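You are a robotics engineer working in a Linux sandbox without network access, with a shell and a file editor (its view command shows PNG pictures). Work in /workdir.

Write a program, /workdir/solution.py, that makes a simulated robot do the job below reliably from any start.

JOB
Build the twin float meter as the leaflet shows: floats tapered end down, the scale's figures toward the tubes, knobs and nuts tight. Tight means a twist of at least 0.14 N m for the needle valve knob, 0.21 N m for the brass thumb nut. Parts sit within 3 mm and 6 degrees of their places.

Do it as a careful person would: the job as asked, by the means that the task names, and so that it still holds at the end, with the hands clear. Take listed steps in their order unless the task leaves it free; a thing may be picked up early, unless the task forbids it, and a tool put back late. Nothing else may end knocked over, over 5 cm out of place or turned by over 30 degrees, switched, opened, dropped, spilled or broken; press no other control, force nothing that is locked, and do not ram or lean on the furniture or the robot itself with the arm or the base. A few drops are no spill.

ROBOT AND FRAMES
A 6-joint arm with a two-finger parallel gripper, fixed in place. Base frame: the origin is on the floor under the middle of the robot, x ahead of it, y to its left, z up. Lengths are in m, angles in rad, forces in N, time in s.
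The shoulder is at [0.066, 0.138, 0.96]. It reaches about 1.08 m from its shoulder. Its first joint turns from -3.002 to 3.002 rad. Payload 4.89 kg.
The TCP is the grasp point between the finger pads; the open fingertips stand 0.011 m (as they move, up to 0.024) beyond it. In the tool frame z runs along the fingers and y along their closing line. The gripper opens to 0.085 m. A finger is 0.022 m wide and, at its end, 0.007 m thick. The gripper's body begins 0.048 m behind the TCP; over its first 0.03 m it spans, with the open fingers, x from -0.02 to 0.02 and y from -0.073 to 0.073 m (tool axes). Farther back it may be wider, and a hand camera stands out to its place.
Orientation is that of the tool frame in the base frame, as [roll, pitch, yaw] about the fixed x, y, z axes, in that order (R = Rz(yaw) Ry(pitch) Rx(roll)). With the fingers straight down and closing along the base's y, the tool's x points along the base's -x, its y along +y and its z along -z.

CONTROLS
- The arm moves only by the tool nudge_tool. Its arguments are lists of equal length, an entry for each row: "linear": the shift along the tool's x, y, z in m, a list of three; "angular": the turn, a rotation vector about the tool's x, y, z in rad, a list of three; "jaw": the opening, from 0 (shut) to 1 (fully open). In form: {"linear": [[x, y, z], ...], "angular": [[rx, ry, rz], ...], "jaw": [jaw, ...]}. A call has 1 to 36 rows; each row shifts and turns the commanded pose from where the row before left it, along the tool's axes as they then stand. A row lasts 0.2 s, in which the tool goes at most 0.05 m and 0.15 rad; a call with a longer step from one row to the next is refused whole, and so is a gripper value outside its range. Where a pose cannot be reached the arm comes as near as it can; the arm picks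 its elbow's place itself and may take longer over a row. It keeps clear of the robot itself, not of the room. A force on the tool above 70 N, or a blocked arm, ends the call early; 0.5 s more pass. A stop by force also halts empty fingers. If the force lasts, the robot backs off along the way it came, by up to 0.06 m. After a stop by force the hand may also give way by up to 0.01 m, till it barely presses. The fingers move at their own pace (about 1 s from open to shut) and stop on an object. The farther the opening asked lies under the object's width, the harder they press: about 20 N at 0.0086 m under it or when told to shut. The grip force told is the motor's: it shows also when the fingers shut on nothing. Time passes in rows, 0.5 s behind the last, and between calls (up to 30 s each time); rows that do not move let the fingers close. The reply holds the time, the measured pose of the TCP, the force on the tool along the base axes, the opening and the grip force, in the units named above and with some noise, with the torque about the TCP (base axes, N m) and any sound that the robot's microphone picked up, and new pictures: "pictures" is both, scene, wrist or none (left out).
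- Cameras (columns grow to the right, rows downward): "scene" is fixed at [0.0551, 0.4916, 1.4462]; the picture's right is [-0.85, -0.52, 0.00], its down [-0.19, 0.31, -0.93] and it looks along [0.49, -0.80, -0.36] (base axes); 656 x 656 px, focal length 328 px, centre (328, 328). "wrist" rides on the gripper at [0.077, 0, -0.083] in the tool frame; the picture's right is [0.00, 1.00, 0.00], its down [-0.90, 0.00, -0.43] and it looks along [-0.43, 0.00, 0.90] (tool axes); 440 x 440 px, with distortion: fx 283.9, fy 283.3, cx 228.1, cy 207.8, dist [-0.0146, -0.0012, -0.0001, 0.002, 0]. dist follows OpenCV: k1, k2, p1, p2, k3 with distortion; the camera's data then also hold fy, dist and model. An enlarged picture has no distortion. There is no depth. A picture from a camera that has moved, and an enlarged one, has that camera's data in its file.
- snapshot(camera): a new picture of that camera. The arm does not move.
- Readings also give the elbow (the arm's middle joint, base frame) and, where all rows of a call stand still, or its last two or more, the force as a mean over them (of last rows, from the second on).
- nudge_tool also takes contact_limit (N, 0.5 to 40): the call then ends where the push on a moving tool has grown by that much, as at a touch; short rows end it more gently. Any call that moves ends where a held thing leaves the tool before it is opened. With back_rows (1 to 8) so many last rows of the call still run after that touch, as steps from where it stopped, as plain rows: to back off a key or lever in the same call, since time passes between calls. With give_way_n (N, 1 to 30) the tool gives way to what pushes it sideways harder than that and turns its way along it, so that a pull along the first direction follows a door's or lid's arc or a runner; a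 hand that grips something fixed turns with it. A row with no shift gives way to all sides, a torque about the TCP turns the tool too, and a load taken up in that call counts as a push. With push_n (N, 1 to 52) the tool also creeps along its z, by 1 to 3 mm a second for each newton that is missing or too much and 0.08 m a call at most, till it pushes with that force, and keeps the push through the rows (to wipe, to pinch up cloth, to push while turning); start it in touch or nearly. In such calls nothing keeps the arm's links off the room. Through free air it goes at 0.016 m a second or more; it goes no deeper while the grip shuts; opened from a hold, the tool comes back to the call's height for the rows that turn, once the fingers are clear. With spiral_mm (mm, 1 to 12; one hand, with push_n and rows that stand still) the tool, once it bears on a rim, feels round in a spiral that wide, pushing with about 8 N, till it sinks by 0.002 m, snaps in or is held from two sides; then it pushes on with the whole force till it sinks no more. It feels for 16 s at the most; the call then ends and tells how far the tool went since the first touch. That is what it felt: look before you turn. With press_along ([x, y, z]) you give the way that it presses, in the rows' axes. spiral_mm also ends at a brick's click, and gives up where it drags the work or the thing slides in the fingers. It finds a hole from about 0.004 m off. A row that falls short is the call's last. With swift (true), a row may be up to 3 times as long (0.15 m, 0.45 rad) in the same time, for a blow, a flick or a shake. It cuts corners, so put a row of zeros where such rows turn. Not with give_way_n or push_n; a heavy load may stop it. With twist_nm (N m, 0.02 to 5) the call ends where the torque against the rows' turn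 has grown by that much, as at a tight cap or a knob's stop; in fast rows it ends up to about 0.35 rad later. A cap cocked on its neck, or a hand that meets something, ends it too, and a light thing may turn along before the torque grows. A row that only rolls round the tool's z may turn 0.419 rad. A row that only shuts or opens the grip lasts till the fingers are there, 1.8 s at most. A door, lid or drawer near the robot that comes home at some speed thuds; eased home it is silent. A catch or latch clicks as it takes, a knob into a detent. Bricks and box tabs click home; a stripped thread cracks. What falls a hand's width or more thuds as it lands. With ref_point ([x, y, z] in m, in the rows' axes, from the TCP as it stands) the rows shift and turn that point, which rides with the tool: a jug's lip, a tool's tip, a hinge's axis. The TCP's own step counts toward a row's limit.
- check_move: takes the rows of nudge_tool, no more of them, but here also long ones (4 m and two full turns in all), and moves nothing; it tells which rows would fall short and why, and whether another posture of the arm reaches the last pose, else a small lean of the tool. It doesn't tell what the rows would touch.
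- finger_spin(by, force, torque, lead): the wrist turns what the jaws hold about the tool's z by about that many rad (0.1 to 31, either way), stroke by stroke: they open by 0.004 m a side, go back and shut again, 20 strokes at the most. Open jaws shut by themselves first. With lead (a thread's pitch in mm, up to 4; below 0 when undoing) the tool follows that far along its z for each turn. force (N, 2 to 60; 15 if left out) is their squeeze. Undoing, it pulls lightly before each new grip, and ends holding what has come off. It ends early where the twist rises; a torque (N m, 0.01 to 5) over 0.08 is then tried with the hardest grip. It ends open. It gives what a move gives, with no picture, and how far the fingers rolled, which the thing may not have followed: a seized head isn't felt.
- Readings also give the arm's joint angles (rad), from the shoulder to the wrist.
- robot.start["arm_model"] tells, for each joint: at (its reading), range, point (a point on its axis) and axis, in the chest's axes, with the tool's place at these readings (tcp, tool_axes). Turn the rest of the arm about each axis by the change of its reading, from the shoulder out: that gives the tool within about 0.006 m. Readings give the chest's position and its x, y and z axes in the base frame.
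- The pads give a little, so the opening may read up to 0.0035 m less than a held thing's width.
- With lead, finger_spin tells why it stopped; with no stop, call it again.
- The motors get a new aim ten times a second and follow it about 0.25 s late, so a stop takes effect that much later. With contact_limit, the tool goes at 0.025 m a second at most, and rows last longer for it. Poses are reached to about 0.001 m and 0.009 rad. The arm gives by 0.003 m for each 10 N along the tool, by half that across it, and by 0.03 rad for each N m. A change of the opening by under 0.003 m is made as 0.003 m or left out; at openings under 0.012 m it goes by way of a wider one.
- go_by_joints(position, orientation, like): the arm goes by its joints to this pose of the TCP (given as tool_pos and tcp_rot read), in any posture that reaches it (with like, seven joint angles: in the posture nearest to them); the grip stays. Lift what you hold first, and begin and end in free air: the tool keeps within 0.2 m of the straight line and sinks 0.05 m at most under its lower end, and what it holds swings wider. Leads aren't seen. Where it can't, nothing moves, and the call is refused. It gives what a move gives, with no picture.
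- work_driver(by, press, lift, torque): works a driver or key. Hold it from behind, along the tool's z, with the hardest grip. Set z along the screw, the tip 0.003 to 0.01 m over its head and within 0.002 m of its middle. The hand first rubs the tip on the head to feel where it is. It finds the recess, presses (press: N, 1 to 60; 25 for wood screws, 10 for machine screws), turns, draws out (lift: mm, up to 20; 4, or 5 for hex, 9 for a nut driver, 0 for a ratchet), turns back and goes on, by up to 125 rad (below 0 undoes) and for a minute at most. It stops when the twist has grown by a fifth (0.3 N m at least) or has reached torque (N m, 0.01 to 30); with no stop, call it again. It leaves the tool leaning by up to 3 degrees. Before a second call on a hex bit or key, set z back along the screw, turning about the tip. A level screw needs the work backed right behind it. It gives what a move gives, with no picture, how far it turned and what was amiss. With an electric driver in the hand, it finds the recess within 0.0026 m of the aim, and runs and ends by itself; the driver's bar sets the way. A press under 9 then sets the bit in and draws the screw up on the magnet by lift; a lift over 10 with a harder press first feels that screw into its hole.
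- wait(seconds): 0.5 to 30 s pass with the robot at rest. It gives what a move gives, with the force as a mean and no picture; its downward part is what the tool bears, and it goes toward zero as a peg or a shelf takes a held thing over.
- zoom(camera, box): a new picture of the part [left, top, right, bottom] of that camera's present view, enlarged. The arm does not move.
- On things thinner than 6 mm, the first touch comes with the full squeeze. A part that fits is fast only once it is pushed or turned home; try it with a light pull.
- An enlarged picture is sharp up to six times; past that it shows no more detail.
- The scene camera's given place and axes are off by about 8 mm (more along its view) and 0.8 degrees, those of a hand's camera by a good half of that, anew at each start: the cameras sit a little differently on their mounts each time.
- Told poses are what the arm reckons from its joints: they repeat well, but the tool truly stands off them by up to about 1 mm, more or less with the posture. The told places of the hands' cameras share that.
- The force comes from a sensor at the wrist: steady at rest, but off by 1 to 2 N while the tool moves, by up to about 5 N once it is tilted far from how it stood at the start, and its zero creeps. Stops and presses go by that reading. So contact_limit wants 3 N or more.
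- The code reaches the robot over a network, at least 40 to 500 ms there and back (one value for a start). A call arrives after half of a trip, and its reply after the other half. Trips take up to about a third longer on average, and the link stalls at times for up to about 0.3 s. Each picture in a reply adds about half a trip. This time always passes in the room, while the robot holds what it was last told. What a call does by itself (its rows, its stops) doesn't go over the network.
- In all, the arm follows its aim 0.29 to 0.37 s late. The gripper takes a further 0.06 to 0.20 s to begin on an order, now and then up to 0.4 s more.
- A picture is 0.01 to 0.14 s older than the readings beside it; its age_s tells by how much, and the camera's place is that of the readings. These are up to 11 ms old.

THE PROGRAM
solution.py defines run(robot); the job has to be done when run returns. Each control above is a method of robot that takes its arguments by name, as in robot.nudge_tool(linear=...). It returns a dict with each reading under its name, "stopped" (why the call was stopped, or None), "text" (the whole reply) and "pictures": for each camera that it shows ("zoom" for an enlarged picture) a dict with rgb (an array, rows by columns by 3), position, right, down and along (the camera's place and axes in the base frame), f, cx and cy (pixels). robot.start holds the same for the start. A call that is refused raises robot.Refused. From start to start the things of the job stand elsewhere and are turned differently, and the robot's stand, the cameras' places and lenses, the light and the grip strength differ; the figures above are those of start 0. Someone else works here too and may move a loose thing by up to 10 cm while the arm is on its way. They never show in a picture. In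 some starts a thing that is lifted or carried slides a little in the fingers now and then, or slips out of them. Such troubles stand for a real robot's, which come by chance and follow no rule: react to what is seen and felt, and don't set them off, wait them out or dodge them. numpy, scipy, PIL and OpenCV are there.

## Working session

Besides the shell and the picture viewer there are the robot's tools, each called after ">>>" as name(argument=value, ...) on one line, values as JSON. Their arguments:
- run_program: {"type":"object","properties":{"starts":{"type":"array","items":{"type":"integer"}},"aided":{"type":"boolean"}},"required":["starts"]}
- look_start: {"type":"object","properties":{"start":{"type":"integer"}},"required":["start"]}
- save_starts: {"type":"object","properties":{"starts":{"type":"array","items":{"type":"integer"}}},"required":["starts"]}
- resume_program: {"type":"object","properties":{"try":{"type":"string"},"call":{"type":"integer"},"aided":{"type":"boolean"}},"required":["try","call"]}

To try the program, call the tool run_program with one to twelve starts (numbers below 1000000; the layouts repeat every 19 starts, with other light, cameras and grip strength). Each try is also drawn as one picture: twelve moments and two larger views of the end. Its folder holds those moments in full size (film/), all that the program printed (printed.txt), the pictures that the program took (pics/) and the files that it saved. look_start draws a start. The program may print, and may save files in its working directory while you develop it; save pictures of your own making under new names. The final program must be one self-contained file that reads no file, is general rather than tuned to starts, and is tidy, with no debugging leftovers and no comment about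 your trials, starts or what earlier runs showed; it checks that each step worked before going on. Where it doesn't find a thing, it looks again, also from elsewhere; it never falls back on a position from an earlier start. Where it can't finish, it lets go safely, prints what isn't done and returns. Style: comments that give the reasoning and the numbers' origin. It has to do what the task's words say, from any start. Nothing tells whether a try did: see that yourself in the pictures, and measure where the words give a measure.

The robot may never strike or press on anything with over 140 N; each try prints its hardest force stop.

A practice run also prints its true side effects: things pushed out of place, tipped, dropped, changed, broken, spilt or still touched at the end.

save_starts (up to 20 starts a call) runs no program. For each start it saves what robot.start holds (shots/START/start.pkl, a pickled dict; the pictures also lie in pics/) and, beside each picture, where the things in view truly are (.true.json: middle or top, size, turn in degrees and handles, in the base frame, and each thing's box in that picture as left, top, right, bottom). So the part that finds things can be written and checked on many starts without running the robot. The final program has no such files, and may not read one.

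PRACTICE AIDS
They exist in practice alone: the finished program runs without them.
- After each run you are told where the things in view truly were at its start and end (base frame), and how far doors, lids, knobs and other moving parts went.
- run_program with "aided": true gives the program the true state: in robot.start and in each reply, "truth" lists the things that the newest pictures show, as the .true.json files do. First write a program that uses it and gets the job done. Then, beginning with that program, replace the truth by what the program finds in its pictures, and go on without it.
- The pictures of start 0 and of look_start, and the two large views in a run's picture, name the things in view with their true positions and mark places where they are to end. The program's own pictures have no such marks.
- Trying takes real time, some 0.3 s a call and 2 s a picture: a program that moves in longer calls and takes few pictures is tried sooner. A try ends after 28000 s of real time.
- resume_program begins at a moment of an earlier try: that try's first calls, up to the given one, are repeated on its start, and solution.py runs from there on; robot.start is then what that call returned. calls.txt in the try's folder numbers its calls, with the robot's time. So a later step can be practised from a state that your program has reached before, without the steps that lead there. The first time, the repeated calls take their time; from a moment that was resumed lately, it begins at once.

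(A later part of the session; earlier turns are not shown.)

View /workdir/pics/a.png

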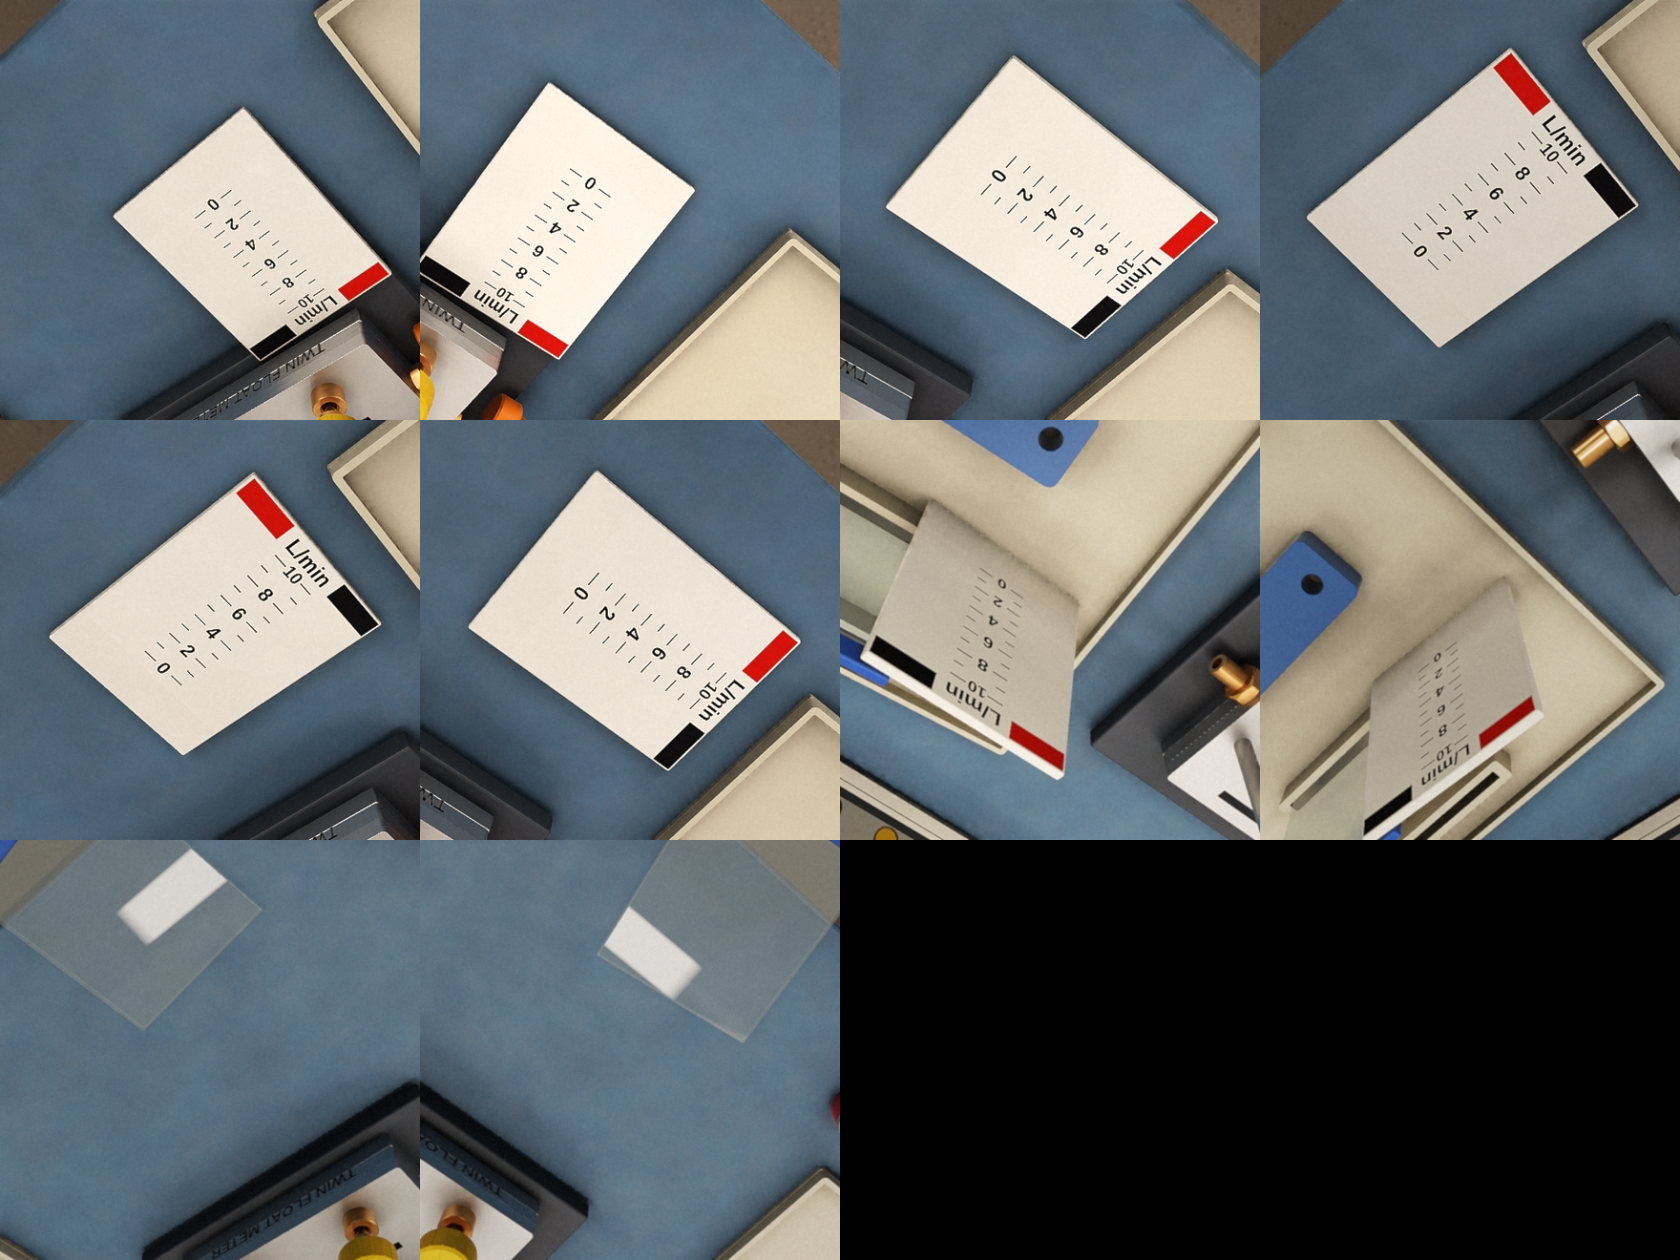

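```bash
cd /workdir; wc -l dev/p*.py dev/x_*.py; ls runs | tail -30
```

```text
   263 dev/p10_geom.py
   218 dev/p20_models.py
   248 dev/p30_vision.py
   173 dev/p40_arm.py
   194 dev/p50_world.py
   141 dev/p60_grips.py
   226 dev/p65_recognise.py
    51 dev/p70_eyes.py
   102 dev/p75_fixtures.py
   248 dev/p80_finder.py
   276 dev/p85_hands.py
   140 dev/p88_screwing.py
   152 dev/p90_job.py
    87 dev/x_common.py
    64 dev/x_dbg.py
    41 dev/x_drop.py
     5 dev/x_exam.py
    15 dev/x_exp.py
     4 dev/x_layout.py
    32 dev/x_nut.py
     1 dev/x_set.py
     4 dev/x_short.py
    21 dev/x_state.py
    12 dev/x_undo.py
  2718 total
012_start16
013_start0
013_start10
013_start13
013_start3
014_start0
014_start10
014_start2
014_start3
014_start4
014_start7
015_start0
016_start0
017_start0
017_start1
017_start10
017_start12
017_start3
017_start4
017_start5
017_start6
017_start8
017_start9
018_start8
019_start0
019_start10
019_start12
019_start4
019_start6
019_start8
```

```bash
cd /workdir; cat dev/p10_geom.py dev/p20_models.py
```

```text
import contextlib
import functools
import itertools

import cv2
import numpy as np
from scipy.optimize import least_squares
from scipy.spatial.transform import Rotation

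MM = 0.001
EX, EY, EZ = np.eye(3)


# ------------------------------------------------------------------ geometry

def unit(v):
    v = np.asarray(v, float)
    return v / np.maximum(np.linalg.norm(v, axis=-1, keepdims=True), 1e-12)


def turn(vector):
    """The rotation matrix of a rotation vector."""
    return cv2.Rodrigues(np.asarray(vector, float))[0]


def turn_vector(R):
    return Rotation.from_matrix(R).as_rotvec()


def swing(a, b):
    """The rotation vector of the shortest turn that takes direction a to b."""
    axis = np.cross(a, b)
    if np.linalg.norm(axis) < 1e-9:
        axis = np.cross(a, EX if abs(a[0]) < 0.9 else EY)
    return unit(axis) * angle(a, b)


def angle(a, b):
    return float(np.arctan2(np.linalg.norm(np.cross(a, b)), np.dot(a, b)))


def heading(azimuth):
    return np.array([np.cos(azimuth), np.sin(azimuth), 0.0])


def wrap(a):
    return (a + np.pi) % (2 * np.pi) - np.pi


class Pose:
    """A rigid placement: pose(points) takes points from its own frame to the outer one."""

    def __init__(self, p=(0, 0, 0), R=None):
        self.p = np.array(p, float)
        self.R = np.eye(3) if R is None else np.array(R, float)

    def __call__(self, points):
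        return np.asarray(points, float) @ self.R.T + self.p

    def __matmul__(self, other):
        return Pose(self(other.p), self.R @ other.R)

    def local(self, points):
        return (np.asarray(points, float) - self.p) @ self.R

    def inverse(self):
        return Pose(-self.p @ self.R, self.R.T)

    def shifted(self, by):
        return Pose(self.p + by, self.R)

    def turned(self, vector, about):
        R = turn(vector)
        return Pose(about + R @ (self.p - about), R @ self.R)

    @property
    def axis(self):
        return self.R[:, 2]

    @property
    def yaw(self):
        return float(np.arctan2(self.R[1, 0], self.R[0, 0]))


def level_pose(p, yaw=0.0):
    return Pose(p, turn(yaw * EZ))


# -------------------------------------------------------------------- shapes
# A shape tells the signed distance of points to its surface (for clearances and for what hides
# what) and its contour as seen from an eye (for fitting it to pictures). Sizes are given in mm.

STEP_EDGE, DARK_LINE = 0, 1


class Contour:
    """Points on visible edges, with the edges' directions and their kind."""

    def __init__(self, points, tangents, kinds=STEP_EDGE):
        self.points = np.asarray(points, float).reshape(-1, 3)
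        self.tangents = np.broadcast_to(tangents, self.points.shape)
        self.kinds = np.broadcast_to(kinds, len(self.points))

    def __getitem__(self, keep):
        return Contour(self.points[keep], self.tangents[keep], self.kinds[keep])

    def placed(self, pose):
        return Contour(pose(self.points), self.tangents @ pose.R.T, self.kinds)

    @staticmethod
    def join(pieces):
        return Contour(*(np.concatenate([getattr(c, name) for c in pieces])
                         for name in ("points", "tangents", "kinds")))


def segment(a, b, count):
    a, b = np.array(a, float), np.array(b, float)
    return Contour((a + np.outer((np.arange(count) + 0.5) / count, b - a)) * MM, unit(b - a))


def circle(x, y, z, radius, count=36, kind=STEP_EDGE):
    t = (np.arange(count) + 0.5) * 2 * np.pi / count
    c, s, o = np.cos(t), np.sin(t), np.zeros(count)
    return Contour((np.c_[c, s, o] * radius + [x, y, z]) * MM, np.c_[-s, c, o], kind)


def rectangle(x, y, z, half_x, half_y, counts, corner=2.0):
    """A level rectangle's sides, without its rounded corners."""
    sides = []
    for s in (-1, 1):
        sides.append(segment((x - half_x + corner, y + s * half_y, z),
                             (x + half_x - corner, y + s * half_y, z), counts[0]))
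        sides.append(segment((x + s * half_x, y - half_y + corner, z),
                             (x + s * half_x, y + half_y - corner, z), counts[1]))
    return Contour.join(sides)


def flanks(eye, x, y, low, high, count):
    """The two outline edges of an upright cone frustum; low and high are (radius, height)."""
    towards = np.arctan2(eye[1] / MM - y, eye[0] / MM - x)
    reach = max(np.hypot(eye[0] / MM - x, eye[1] / MM - y), 1e-6)
    slope = (high[0] - low[0]) / (high[1] - low[1])
    spread = np.arccos(np.clip((low[0] + slope * (eye[2] / MM - low[1])) / reach, -1, 1))
    return Contour.join([segment(heading(a) * low[0] + [x, y, low[1]],
                                 heading(a) * high[0] + [x, y, high[1]], count)
                         for a in (towards - spread, towards + spread)])


class Box:
    def __init__(self, xs, ys, zs):
        self.low, self.high = np.array([xs, ys, zs], float).T * MM

    def distance(self, points):
        out = np.maximum(self.low - points, points - self.high)
        return np.linalg.norm(np.maximum(out, 0), axis=-1) + np.minimum(out.max(-1), 0)


class Tent:
    """A roof on the ground: its ridge runs along x, `front` behind the edge at y = 0."""

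    def __init__(self, half, front, back, height):
        self.low, self.high = np.array([[-half, 0, 0], [half, back, height]]) * MM
        self.corners = np.array([(s * half, y, z) for s in (-1, 1) for y, z in ((0, 0), (front, height), (back, 0))]) * MM
        self.normals = unit([(1, 0, 0), (-1, 0, 0), (0, -height, front), (0, height, back - front)])
        self.offsets = (self.corners @ self.normals.T).max(0)

    def distance(self, points):
        return (points @ self.normals.T - self.offsets).max(-1)


def box_corners(solid):
    """The corners of the box round a solid or a shape."""
    return np.array(list(itertools.product(*zip(solid.low, solid.high))))


class Post:
    """An upright solid cylinder."""

    def __init__(self, x, y, radius, zs):
        self.middle, self.radius = np.array([x, y]) * MM, radius * MM
        self.low = np.array([x - radius, y - radius, zs[0]]) * MM
        self.high = np.array([x + radius, y + radius, zs[1]]) * MM

    def distance(self, points):
        side = np.hypot(points[..., 0] - self.middle[0], points[..., 1] - self.middle[1]) - self.radius
        end = np.maximum(self.low[2] - points[..., 2], points[..., 2] - self.high[2])
        return np.hypot(np.maximum(side, 0), np.maximum(end, 0)) + np.minimum(np.maximum(side, end), 0)


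def blocked(points, eye, solid, pose=None, skin=0.15 * MM):
    """Which of the points are hidden from the eye by the solid, which stands at the pose."""
    if pose is not None:
        points, eye = pose.local(points), pose.local(eye)
    ray = eye - points
    length = np.linalg.norm(ray, axis=1)
    ray = ray / length[:, None]
    with np.errstate(divide="ignore", invalid="ignore"):
        a, b = (solid.low - MM - points) / ray, (solid.high + MM - points) / ray
    enter = np.maximum(np.nanmax(np.minimum(a, b), 1), 0.4 * MM)
    leave = np.minimum(np.nanmin(np.maximum(a, b), 1), length)
    hidden = np.zeros(len(points), bool)
    near = np.flatnonzero(enter < leave)
    if len(near):
        # The steps are closest where the ray sets out, since a point's own body hides it there.
        t = enter[near, None] + (leave - enter)[near, None] * np.linspace(0, 1, 22) ** 1.5
        hidden[near] = (solid.distance(points[near, None] + t[..., None] * ray[near, None]) < -skin).any(1)
    return hidden


class Shape:
    """A thing made of simple solids, all opaque unless told otherwise, with the edges by which it is recognised."""

    def __init__(self, solids, edges, posts=(), opaque=None):
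        self.solids, self.fixed_edges, self.posts = solids, edges, posts
        self.opaque = solids if opaque is None else opaque
        self.low = np.min([s.low for s in solids], 0)
        self.high = np.max([s.high for s in solids], 0)
        self.middle = (self.low + self.high) / 2
        self.size = float(np.linalg.norm(self.high - self.low))

    def all_edges(self, eye):
        return Contour.join(self.fixed_edges + [flanks(eye, *post) for post in self.posts])

    def contour(self, eye):
        edges = self.all_edges(eye)
        hidden = np.zeros(len(edges.points), bool)
        for solid in self.opaque:
            hidden |= blocked(edges.points, eye, solid)
        return edges[~hidden]


class Lathe:
    """A solid of revolution about z; its profile lists (radius, height) round the material."""
    CELL, MARGIN = 0.1, 3.0

    def __init__(self, profile):
        profile = np.array(profile, float)
        radius, height = profile.max(0)
        self.low = np.array([-radius, -radius, 0]) * MM
        self.high = np.array([radius, radius, height]) * MM
        # The distances are tabled over a section through the whole body, then halved at the axis.
        columns, rows = int((radius + self.MARGIN) / self.CELL), int((height + 2 * self.MARGIN) / self.CELL)
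        section = np.zeros((rows, 2 * columns + 1), np.uint8)
        for side in (-1, 1):
            outline = np.c_[columns + side * profile[:, 0] / self.CELL, (profile[:, 1] + self.MARGIN) / self.CELL]
            cv2.fillPoly(section, [np.round(outline).astype(np.int32)], 1)
        outside, inside = (cv2.distanceTransform(m, cv2.DIST_L2, 5) for m in (1 - section, section))
        self.table = ((outside - np.maximum(inside - 1, 0)) * self.CELL * MM)[:, columns:]

    def distance(self, points):
        r = np.hypot(points[..., 0], points[..., 1]) / (self.CELL * MM)
        z = (points[..., 2] / MM + self.MARGIN) / self.CELL
        column, row = np.minimum(r, self.table.shape[1] - 1), np.clip(z, 0, self.table.shape[0] - 1)
        beyond = np.hypot(r - column, z - row) * self.CELL * MM
        return self.table[np.rint(row).astype(int), np.rint(column).astype(int)] + beyond


def turned_shape(profile, marks=()):
    """A turned part. Its profile starts on the axis and runs out, up and back in."""
    edges = [circle(0, 0, z, r, int(14 + 2 * r)) for r, z in profile if r > 0]
    posts = [(0, 0, low, high, int(np.clip((high[1] - low[1]) / 1.5, 1, 16)))
             for low, high in zip(profile, profile[1:]) if high[1] - low[1] > 1.4]
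    return Shape([Lathe(profile)], edges + list(marks), posts)


# ------------------------------------------------------- the things of the job
# All sizes are in mm, measured by fitting these models to enlarged pictures. Each thing's frame
# has its origin under its middle and z up, as it stands in the finished meter.

BENCH_HEIGHT = 0.74

BLOCK_TOP, PORT_TOP, ROD_TOP = 40, 49, 184
TUBE_LINE, ROD_X, SOCKET_X, PORT_X, PORT_Y = 8, 54, 22, 34, -45
FRONT_SLOT, BACK_SLOT = -18, 34

# The base's x runs to the right and its y to the back, as seen from the knobs' side.
BASE = Shape(
    [Box((-90, 90), (-68, 68), (0, 14)), Box((-66, 66), (-60, 44), (0, BLOCK_TOP)),
     Box((-88, 88), (-18, -2), (14, 36))]
    + [Post(s * ROD_X, TUBE_LINE, 4, (BLOCK_TOP, ROD_TOP)) for s in (-1, 1)]
    + [Post(s * PORT_X, PORT_Y, 8, (BLOCK_TOP, PORT_TOP)) for s in (-1, 1)],
    [rectangle(0, -8, BLOCK_TOP + 0.2, 66, 52, (24, 20), 4),
     circle(-SOCKET_X, TUBE_LINE, BLOCK_TOP + 0.2, 17, 32), circle(SOCKET_X, TUBE_LINE, BLOCK_TOP + 0.2, 14, 28)]
    + [rectangle(0, y, BLOCK_TOP + 0.2, 40.3, 2.3, (16, 2), 1) for y in (FRONT_SLOT, BACK_SLOT)]
    + [circle(s * PORT_X, PORT_Y, PORT_TOP + 0.3, r, n) for s in (-1, 1) for r, n in ((7.9, 20), (4.3, 14))]
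    + [circle(s * ROD_X, TUBE_LINE, ROD_TOP, 3, 10) for s in (-1, 1)],
    [(s * ROD_X, TUBE_LINE, (4, BLOCK_TOP + 3), (4, 160), 10) for s in (-1, 1)])


def bush_shape(r):
    return turned_shape([(0, 0), (r - 1.2, 0), (r, 1.2), (r, 18), (r - 1.9, 18), (r - 3.1, 16.8), (r - 3.1, 8), (0, 8)],
                        [circle(0, 0, 8, 1.4, 8)])


def stop_shape(r):
    return turned_shape([(0, 0), (r - 6.3, 0), (r - 4.8, 1.5), (r - 4.8, 8), (r - 1, 8), (r, 9), (r, 19),
                         (r - 1, 20), (0, 20)])


def float_shape(r, foot):
    return turned_shape([(0, 0), (foot, 0), (r, 6), (r, 19), (r, 22.5), (r - 0.4, 23), (0, 23)])


KNOB_SHAPE = turned_shape([(0, 0), (1, 0), (3, 3.6), (3, 8.5), (5.8, 8.5), (5.8, 16.5), (12, 16.5), (13, 17.4),
                           (13, 28.7), (11.9, 30), (0, 30)])
NUT_SHAPE = turned_shape([(4.3, 0), (8, 0), (8, 5), (13.2, 5), (14, 5.8), (14, 14), (13.2, 15), (4.3, 15)])


def tube_shape(r):
    """Clear glass: it hides nothing of itself and is known by its five dark rings."""
    rings = [circle(0, 0, z, r, 36, DARK_LINE) for z in (20, 35, 50, 65, 80)]
    return Shape([Lathe([(r - 3, 0), (r, 0), (r, 100), (r - 3, 100)])], rings + [circle(0, 0, z, r, 20) for z in (0, 100)],
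                 [(0, 0, (r, 0), (r, 100), 12)], opaque=[])


def plate_shape(half, top_half, opaque, marks):
    """A plate 80 x 104 with its face toward -y; marks are edges on that face as (x, z, x, z)."""
    edges = [rectangle(0, 0, z, 40, y, (16, 2), 0.7) for y, z in ((half, 0), (top_half, opaque[1] / 3 + 104 * 2 / 3))]
    edges += [segment((s * 40, y, 1), (s * 40, y, 103), 12) for s in (-1, 1) for y in (-half, half)]
    edges += [segment((a, -half, b), (c, -half, d), int(2 + np.hypot(c - a, d - b) / 5)) for a, b, c, d in marks]
    return Shape([Box((-40, 40), (-half, half), (0, 104))], edges, opaque=[Box((-40, 40), (-half, half), opaque)])


# The plates are 4 mm thick, less where their edges are rounded. Both edges of the clear guard's foot show.
SCALE_SHAPE = plate_shape(1.6, 1.6, (0, 104), [(s * 17, 94, s * 38, 94) for s in (-1, 1)]
                          + [(s * 15.7, 95, s * 15.7, 102) for s in (-1, 1)])
GUARD_SHAPE = plate_shape(1.9, 1.4, (16, 103), [(-39, 94.5, 39, 94.5)])
HEAD_SHAPE = Shape([Box((-66, 66), (-17, 17), (0, 16))],
                   [rectangle(0, 0, z, 66, 17, (24, 8), 5) for z in (0, 16)]
                   + [circle(s * ROD_X, 0, 16, 4.7, 20) for s in (-1, 1)])

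TRAY_FLOOR, TRAY_RIM = 4, 12


def tray_shape(holders, edges):
    rims = [Box((-125, 125), sorted((s * 126, s * 130)), (0, TRAY_RIM)) for s in (-1, 1)]
    rims += [Box(sorted((s * 121, s * 125)), (-130, 130), (0, TRAY_RIM)) for s in (-1, 1)]
    return Shape([Box((-125, 125), (-130, 130), (0, TRAY_FLOOR))] + rims + holders,
                 [rectangle(0, 0, TRAY_RIM, 124.3 - w, 129.3 - w, (30, 30), 5) for w in (0, 3)] + edges)


TUBE_HOLDERS = ((-60.5, 84, 16.5), (39.5, 84, 13.5))
KNOB_HOLDERS = ((-88, -87), (-28, -87))
SCALE_HOLDER, GUARD_HOLDER = 103.5, 47.5
TUBE_TRAY = tray_shape([Post(x, y, r, (0, 16)) for x, y, r in TUBE_HOLDERS],
                       [circle(x, y, 16, r - w, 16) for x, y, r in TUBE_HOLDERS for w in (0, 3)])
FRAME_TRAY = tray_shape([Box((-46, 46), (y - 6, y + 6), (0, 20)) for y in (SCALE_HOLDER, GUARD_HOLDER)]
                        + [Post(x, y, 7, (0, 12)) for x, y in KNOB_HOLDERS],
                        [rectangle(0, y, 20, 46, 6, (10, 2)) for y in (SCALE_HOLDER, GUARD_HOLDER)]
                        + [circle(x, y, 12, r, 10) for x, y in KNOB_HOLDERS for r in (3.5, 7)])


# An A3 sheet that leans back by 27 degrees. It is found within 6 mm, so it is made 8 mm wider.
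LEAFLET = Shape([Tent(218, 135, 260, 270)], [])


# -------------------------------------------------------------------- paints

class Paint:
    """A colour, as windows of hue (degrees), saturation and value; each may count less than fully.

    The windows hold about 98 % of a paint's pixels, once the trays and the bench are balanced to FURNITURE.
    """
    SOFTNESS = np.array([3, 0.06, 0.06], np.float32)

    def __init__(self, *windows):
        self.windows = [(np.array(w[:3], np.float32).T, w[3] if len(w) > 3 else 1) for w in windows]

    def likeness(self, hsv):
        return np.max([weight * np.clip(np.minimum(hsv - low, high - hsv) / self.SOFTNESS + 0.5, 0, 1).min(-1)
                       for (low, high), weight in self.windows], 0)


FURNITURE = np.array([(178, 167, 147), (71, 93, 114)])  # the trays' beige and the bench's blue in plain light
ANY_HUE = (-70, 310)
RED = Paint(((-15, 14), (0.5, 2), (0.15, 2)))
ORANGE = Paint(((15, 32), (0.7, 2), (0.25, 2)))
YELLOW = Paint(((41, 56), (0.66, 2), (0.25, 2)))
GREEN = Paint(((105, 155), (0.35, 2), (0.04, 2)))
BLUE = Paint(((213, 235), (0.5, 2), (0.15, 2)))
BLACK = Paint((ANY_HUE, (-1, 0.55), (-1, 0.24)), (ANY_HUE, (-1, 0.55), (-1, 0.33), 0.5))
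WHITE = Paint((ANY_HUE, (-1, 0.13), (0.5, 2)))
# Bare metal takes on the colours round it.
SILVER = Paint((ANY_HUE, (-1, 0.15), (0.5, 2)), (ANY_HUE, (-1, 0.4), (0.25, 2), 0.45))
# Where brass glints it is nearly white, which speaks for it only a little.
BRASS = Paint(((24, 47), (0.34, 0.72), (0.2, 2)), (ANY_HUE, (-1, 0.5), (0.92, 2), 0.6))
# Glass tints the beige trays and the blue bench toward the hues that lie between the two. Seen
# steeply it hardly does, so their own colours speak only a little against it.
TINT = ((49, 206), (-1, 0.33), (0.28, 2))
GLASS = Paint(TINT, (ANY_HUE, (-1, 2), (-1, 2), 0.33))
# A single pane may show no tint at all, so nothing speaks against it.
PANE = Paint(TINT, (ANY_HUE, (-1, 2), (-1, 2), 0.5))


class Coat:
    """A convex piece of a thing in one paint. With `beyond`, a direction and a distance (mm), it is
    drawn only for eyes on the far side of that plane: there it covers the coats listed before.
    Each of its pixels counts `weight` times."""

    def __init__(self, paint, points, beyond=None, weight=1):
        self.paint, self.points, self.beyond, self.weight = paint, points, beyond, weight

    def shows(self, eye):
        return self.beyond is None or eye @ self.beyond[0] > self.beyond[1] * MM


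def hoops(*profile, at=(0, 0)):
    """Points round an upright axis, at each (radius, height) of a profile."""
    return np.concatenate([circle(*at, z, r, 16).points for r, z in profile])


def block(xs, ys, zs):
    return box_corners(Box(xs, ys, zs))


# What the fixtures have in the paints of the parts.
BASE_COATS = ([Coat(BLACK, block((-92, 92), (-70, 70), (0, 14))), Coat(WHITE, block((-68, 68), (-62, 46), (14, 42)))]
              + [Coat(BRASS, hoops((11, BLOCK_TOP), (11, PORT_TOP), at=(s * PORT_X, PORT_Y))) for s in (-1, 1)]
              + [Coat(BRASS, block(sorted((s * 66, s * 90)), (-21, 1), (14, 38))) for s in (-1, 1)])
LEAFLET_COATS = [Coat(None, LEAFLET.solids[0].corners)]


# --------------------------------------------------------------------- parts

ROUND = np.radians(np.arange(0, 360, 10))
ACROSS, ENDWISE = np.radians([0, 180]), np.radians([90, 270])


class Kind:
    """A sort of part. The pads may bear on it across `width`, between the heights of `band` (mm),
    with the tool's x at one of the azimuths round the part's axis. The last coat without a
    `beyond` is the one by which it is looked for. `mirrored` parts may go in either end up."""

    def __init__(self, name, shape, coats, width, band, azimuths=ROUND, mirrored=False):
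        self.name, self.shape, self.coats, self.mirrored = name, shape, coats, mirrored
        self.azimuths, self.turned, self.plate = azimuths, azimuths is ROUND, azimuths is ENDWISE
        self.width, self.band = width * MM, np.array(band) * MM
        self.paint = [coat.paint for coat in coats if coat.beyond is None][-1]
        self.hull = np.concatenate([coat.points for coat in coats])


def bush_kind(name, r):
    return Kind(name, bush_shape(r), [Coat(GREEN, hoops((r - 1.2, 0), (r, 1.2), (r, 18)))], 2 * r, (1.2, 18))


def tube_kind(name, r):
    return Kind(name, tube_shape(r), [Coat(GLASS, hoops((r, 0), (r, 100)))], 2 * r, (60, 100), mirrored=True)


def float_kind(name, r, foot, paint):
    cap = hoops((r, 19), (r, 23))
    coats = [Coat(SILVER, cap), Coat(paint, hoops((foot, 0), (r, 6), (r, 19))), Coat(SILVER, cap, (EZ, 19))]
    return Kind(name, float_shape(r, foot), coats, 2 * r, (6, 22.5))


def stop_kind(name, r):
    coats = [Coat(ORANGE, hoops((r - 6.3, 0), (r - 4.8, 1.5), (r - 4.8, 8))), Coat(ORANGE, hoops((r, 8.5), (r, 19.5)))]
    return Kind(name, stop_shape(r), coats, 2 * r, (9, 19))


STEM = hoops((5.8, 8.5), (5.8, 16.5))
KNOB = Kind("needle valve knob", KNOB_SHAPE,
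            [Coat(SILVER, hoops((1, 0), (3, 3.6), (3, 8.5))), Coat(BRASS, STEM), Coat(YELLOW, hoops((13, 17), (13, 29.5))),
             Coat(BRASS, STEM, (-EZ, -16.5))], 26, (17.4, 28.7))
WIDE_BUSH, NARROW_BUSH = bush_kind("wide tube bush", 16.5), bush_kind("narrow tube bush", 13.5)
WIDE_TUBE, NARROW_TUBE = tube_kind("wide sight tube", 13), tube_kind("narrow sight tube", 10)
WIDE_FLOAT, NARROW_FLOAT = float_kind("wide float", 9, 6, RED), float_kind("narrow float", 6.25, 4, BLACK)
WIDE_STOP, NARROW_STOP = stop_kind("wide float stop", 14.5), stop_kind("narrow float stop", 11.5)
# The plates are held by their edges: at their slots a finger on a face would meet the stops.
# In warm light the upright scale is as beige as the tray, so its two small marks count more than all its white.
SCALE = Kind("scale plate", SCALE_SHAPE,
             [Coat(WHITE, block((-40, 40), (-2, 2), (0, 104))),
              Coat(RED, block((-38, -16), (-2, -2), (95, 103)), (-EY, 2), 35),
              Coat(BLACK, block((16, 38), (-2, -2), (95, 103)), (-EY, 2), 35)], 80, (60, 104), ENDWISE)
GUARD = Kind("splash guard", GUARD_SHAPE,
             [Coat(PANE, block((-40, 40), (-2, 2), (0, 94))), Coat(BLUE, block((-40, 40), (-2, 2), (94, 104)))],
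             80, (60, 104), ENDWISE)
HEAD = Kind("head block", HEAD_SHAPE, [Coat(BLUE, block((-66, 66), (-17, 17), (0, 16)))], 34, (0, 16), ACROSS, True)
NUT = Kind("brass thumb nut", NUT_SHAPE,
           [Coat(BRASS, hoops((8, 0), (8, 5))), Coat(BRASS, hoops((14, 5.4), (14, 14.6))),
            Coat(BLACK, hoops((4.3, 15)), (EZ, 15)), Coat(BLACK, hoops((4.3, 0)), (-EZ, 0))], 28, (5.8, 14))
```

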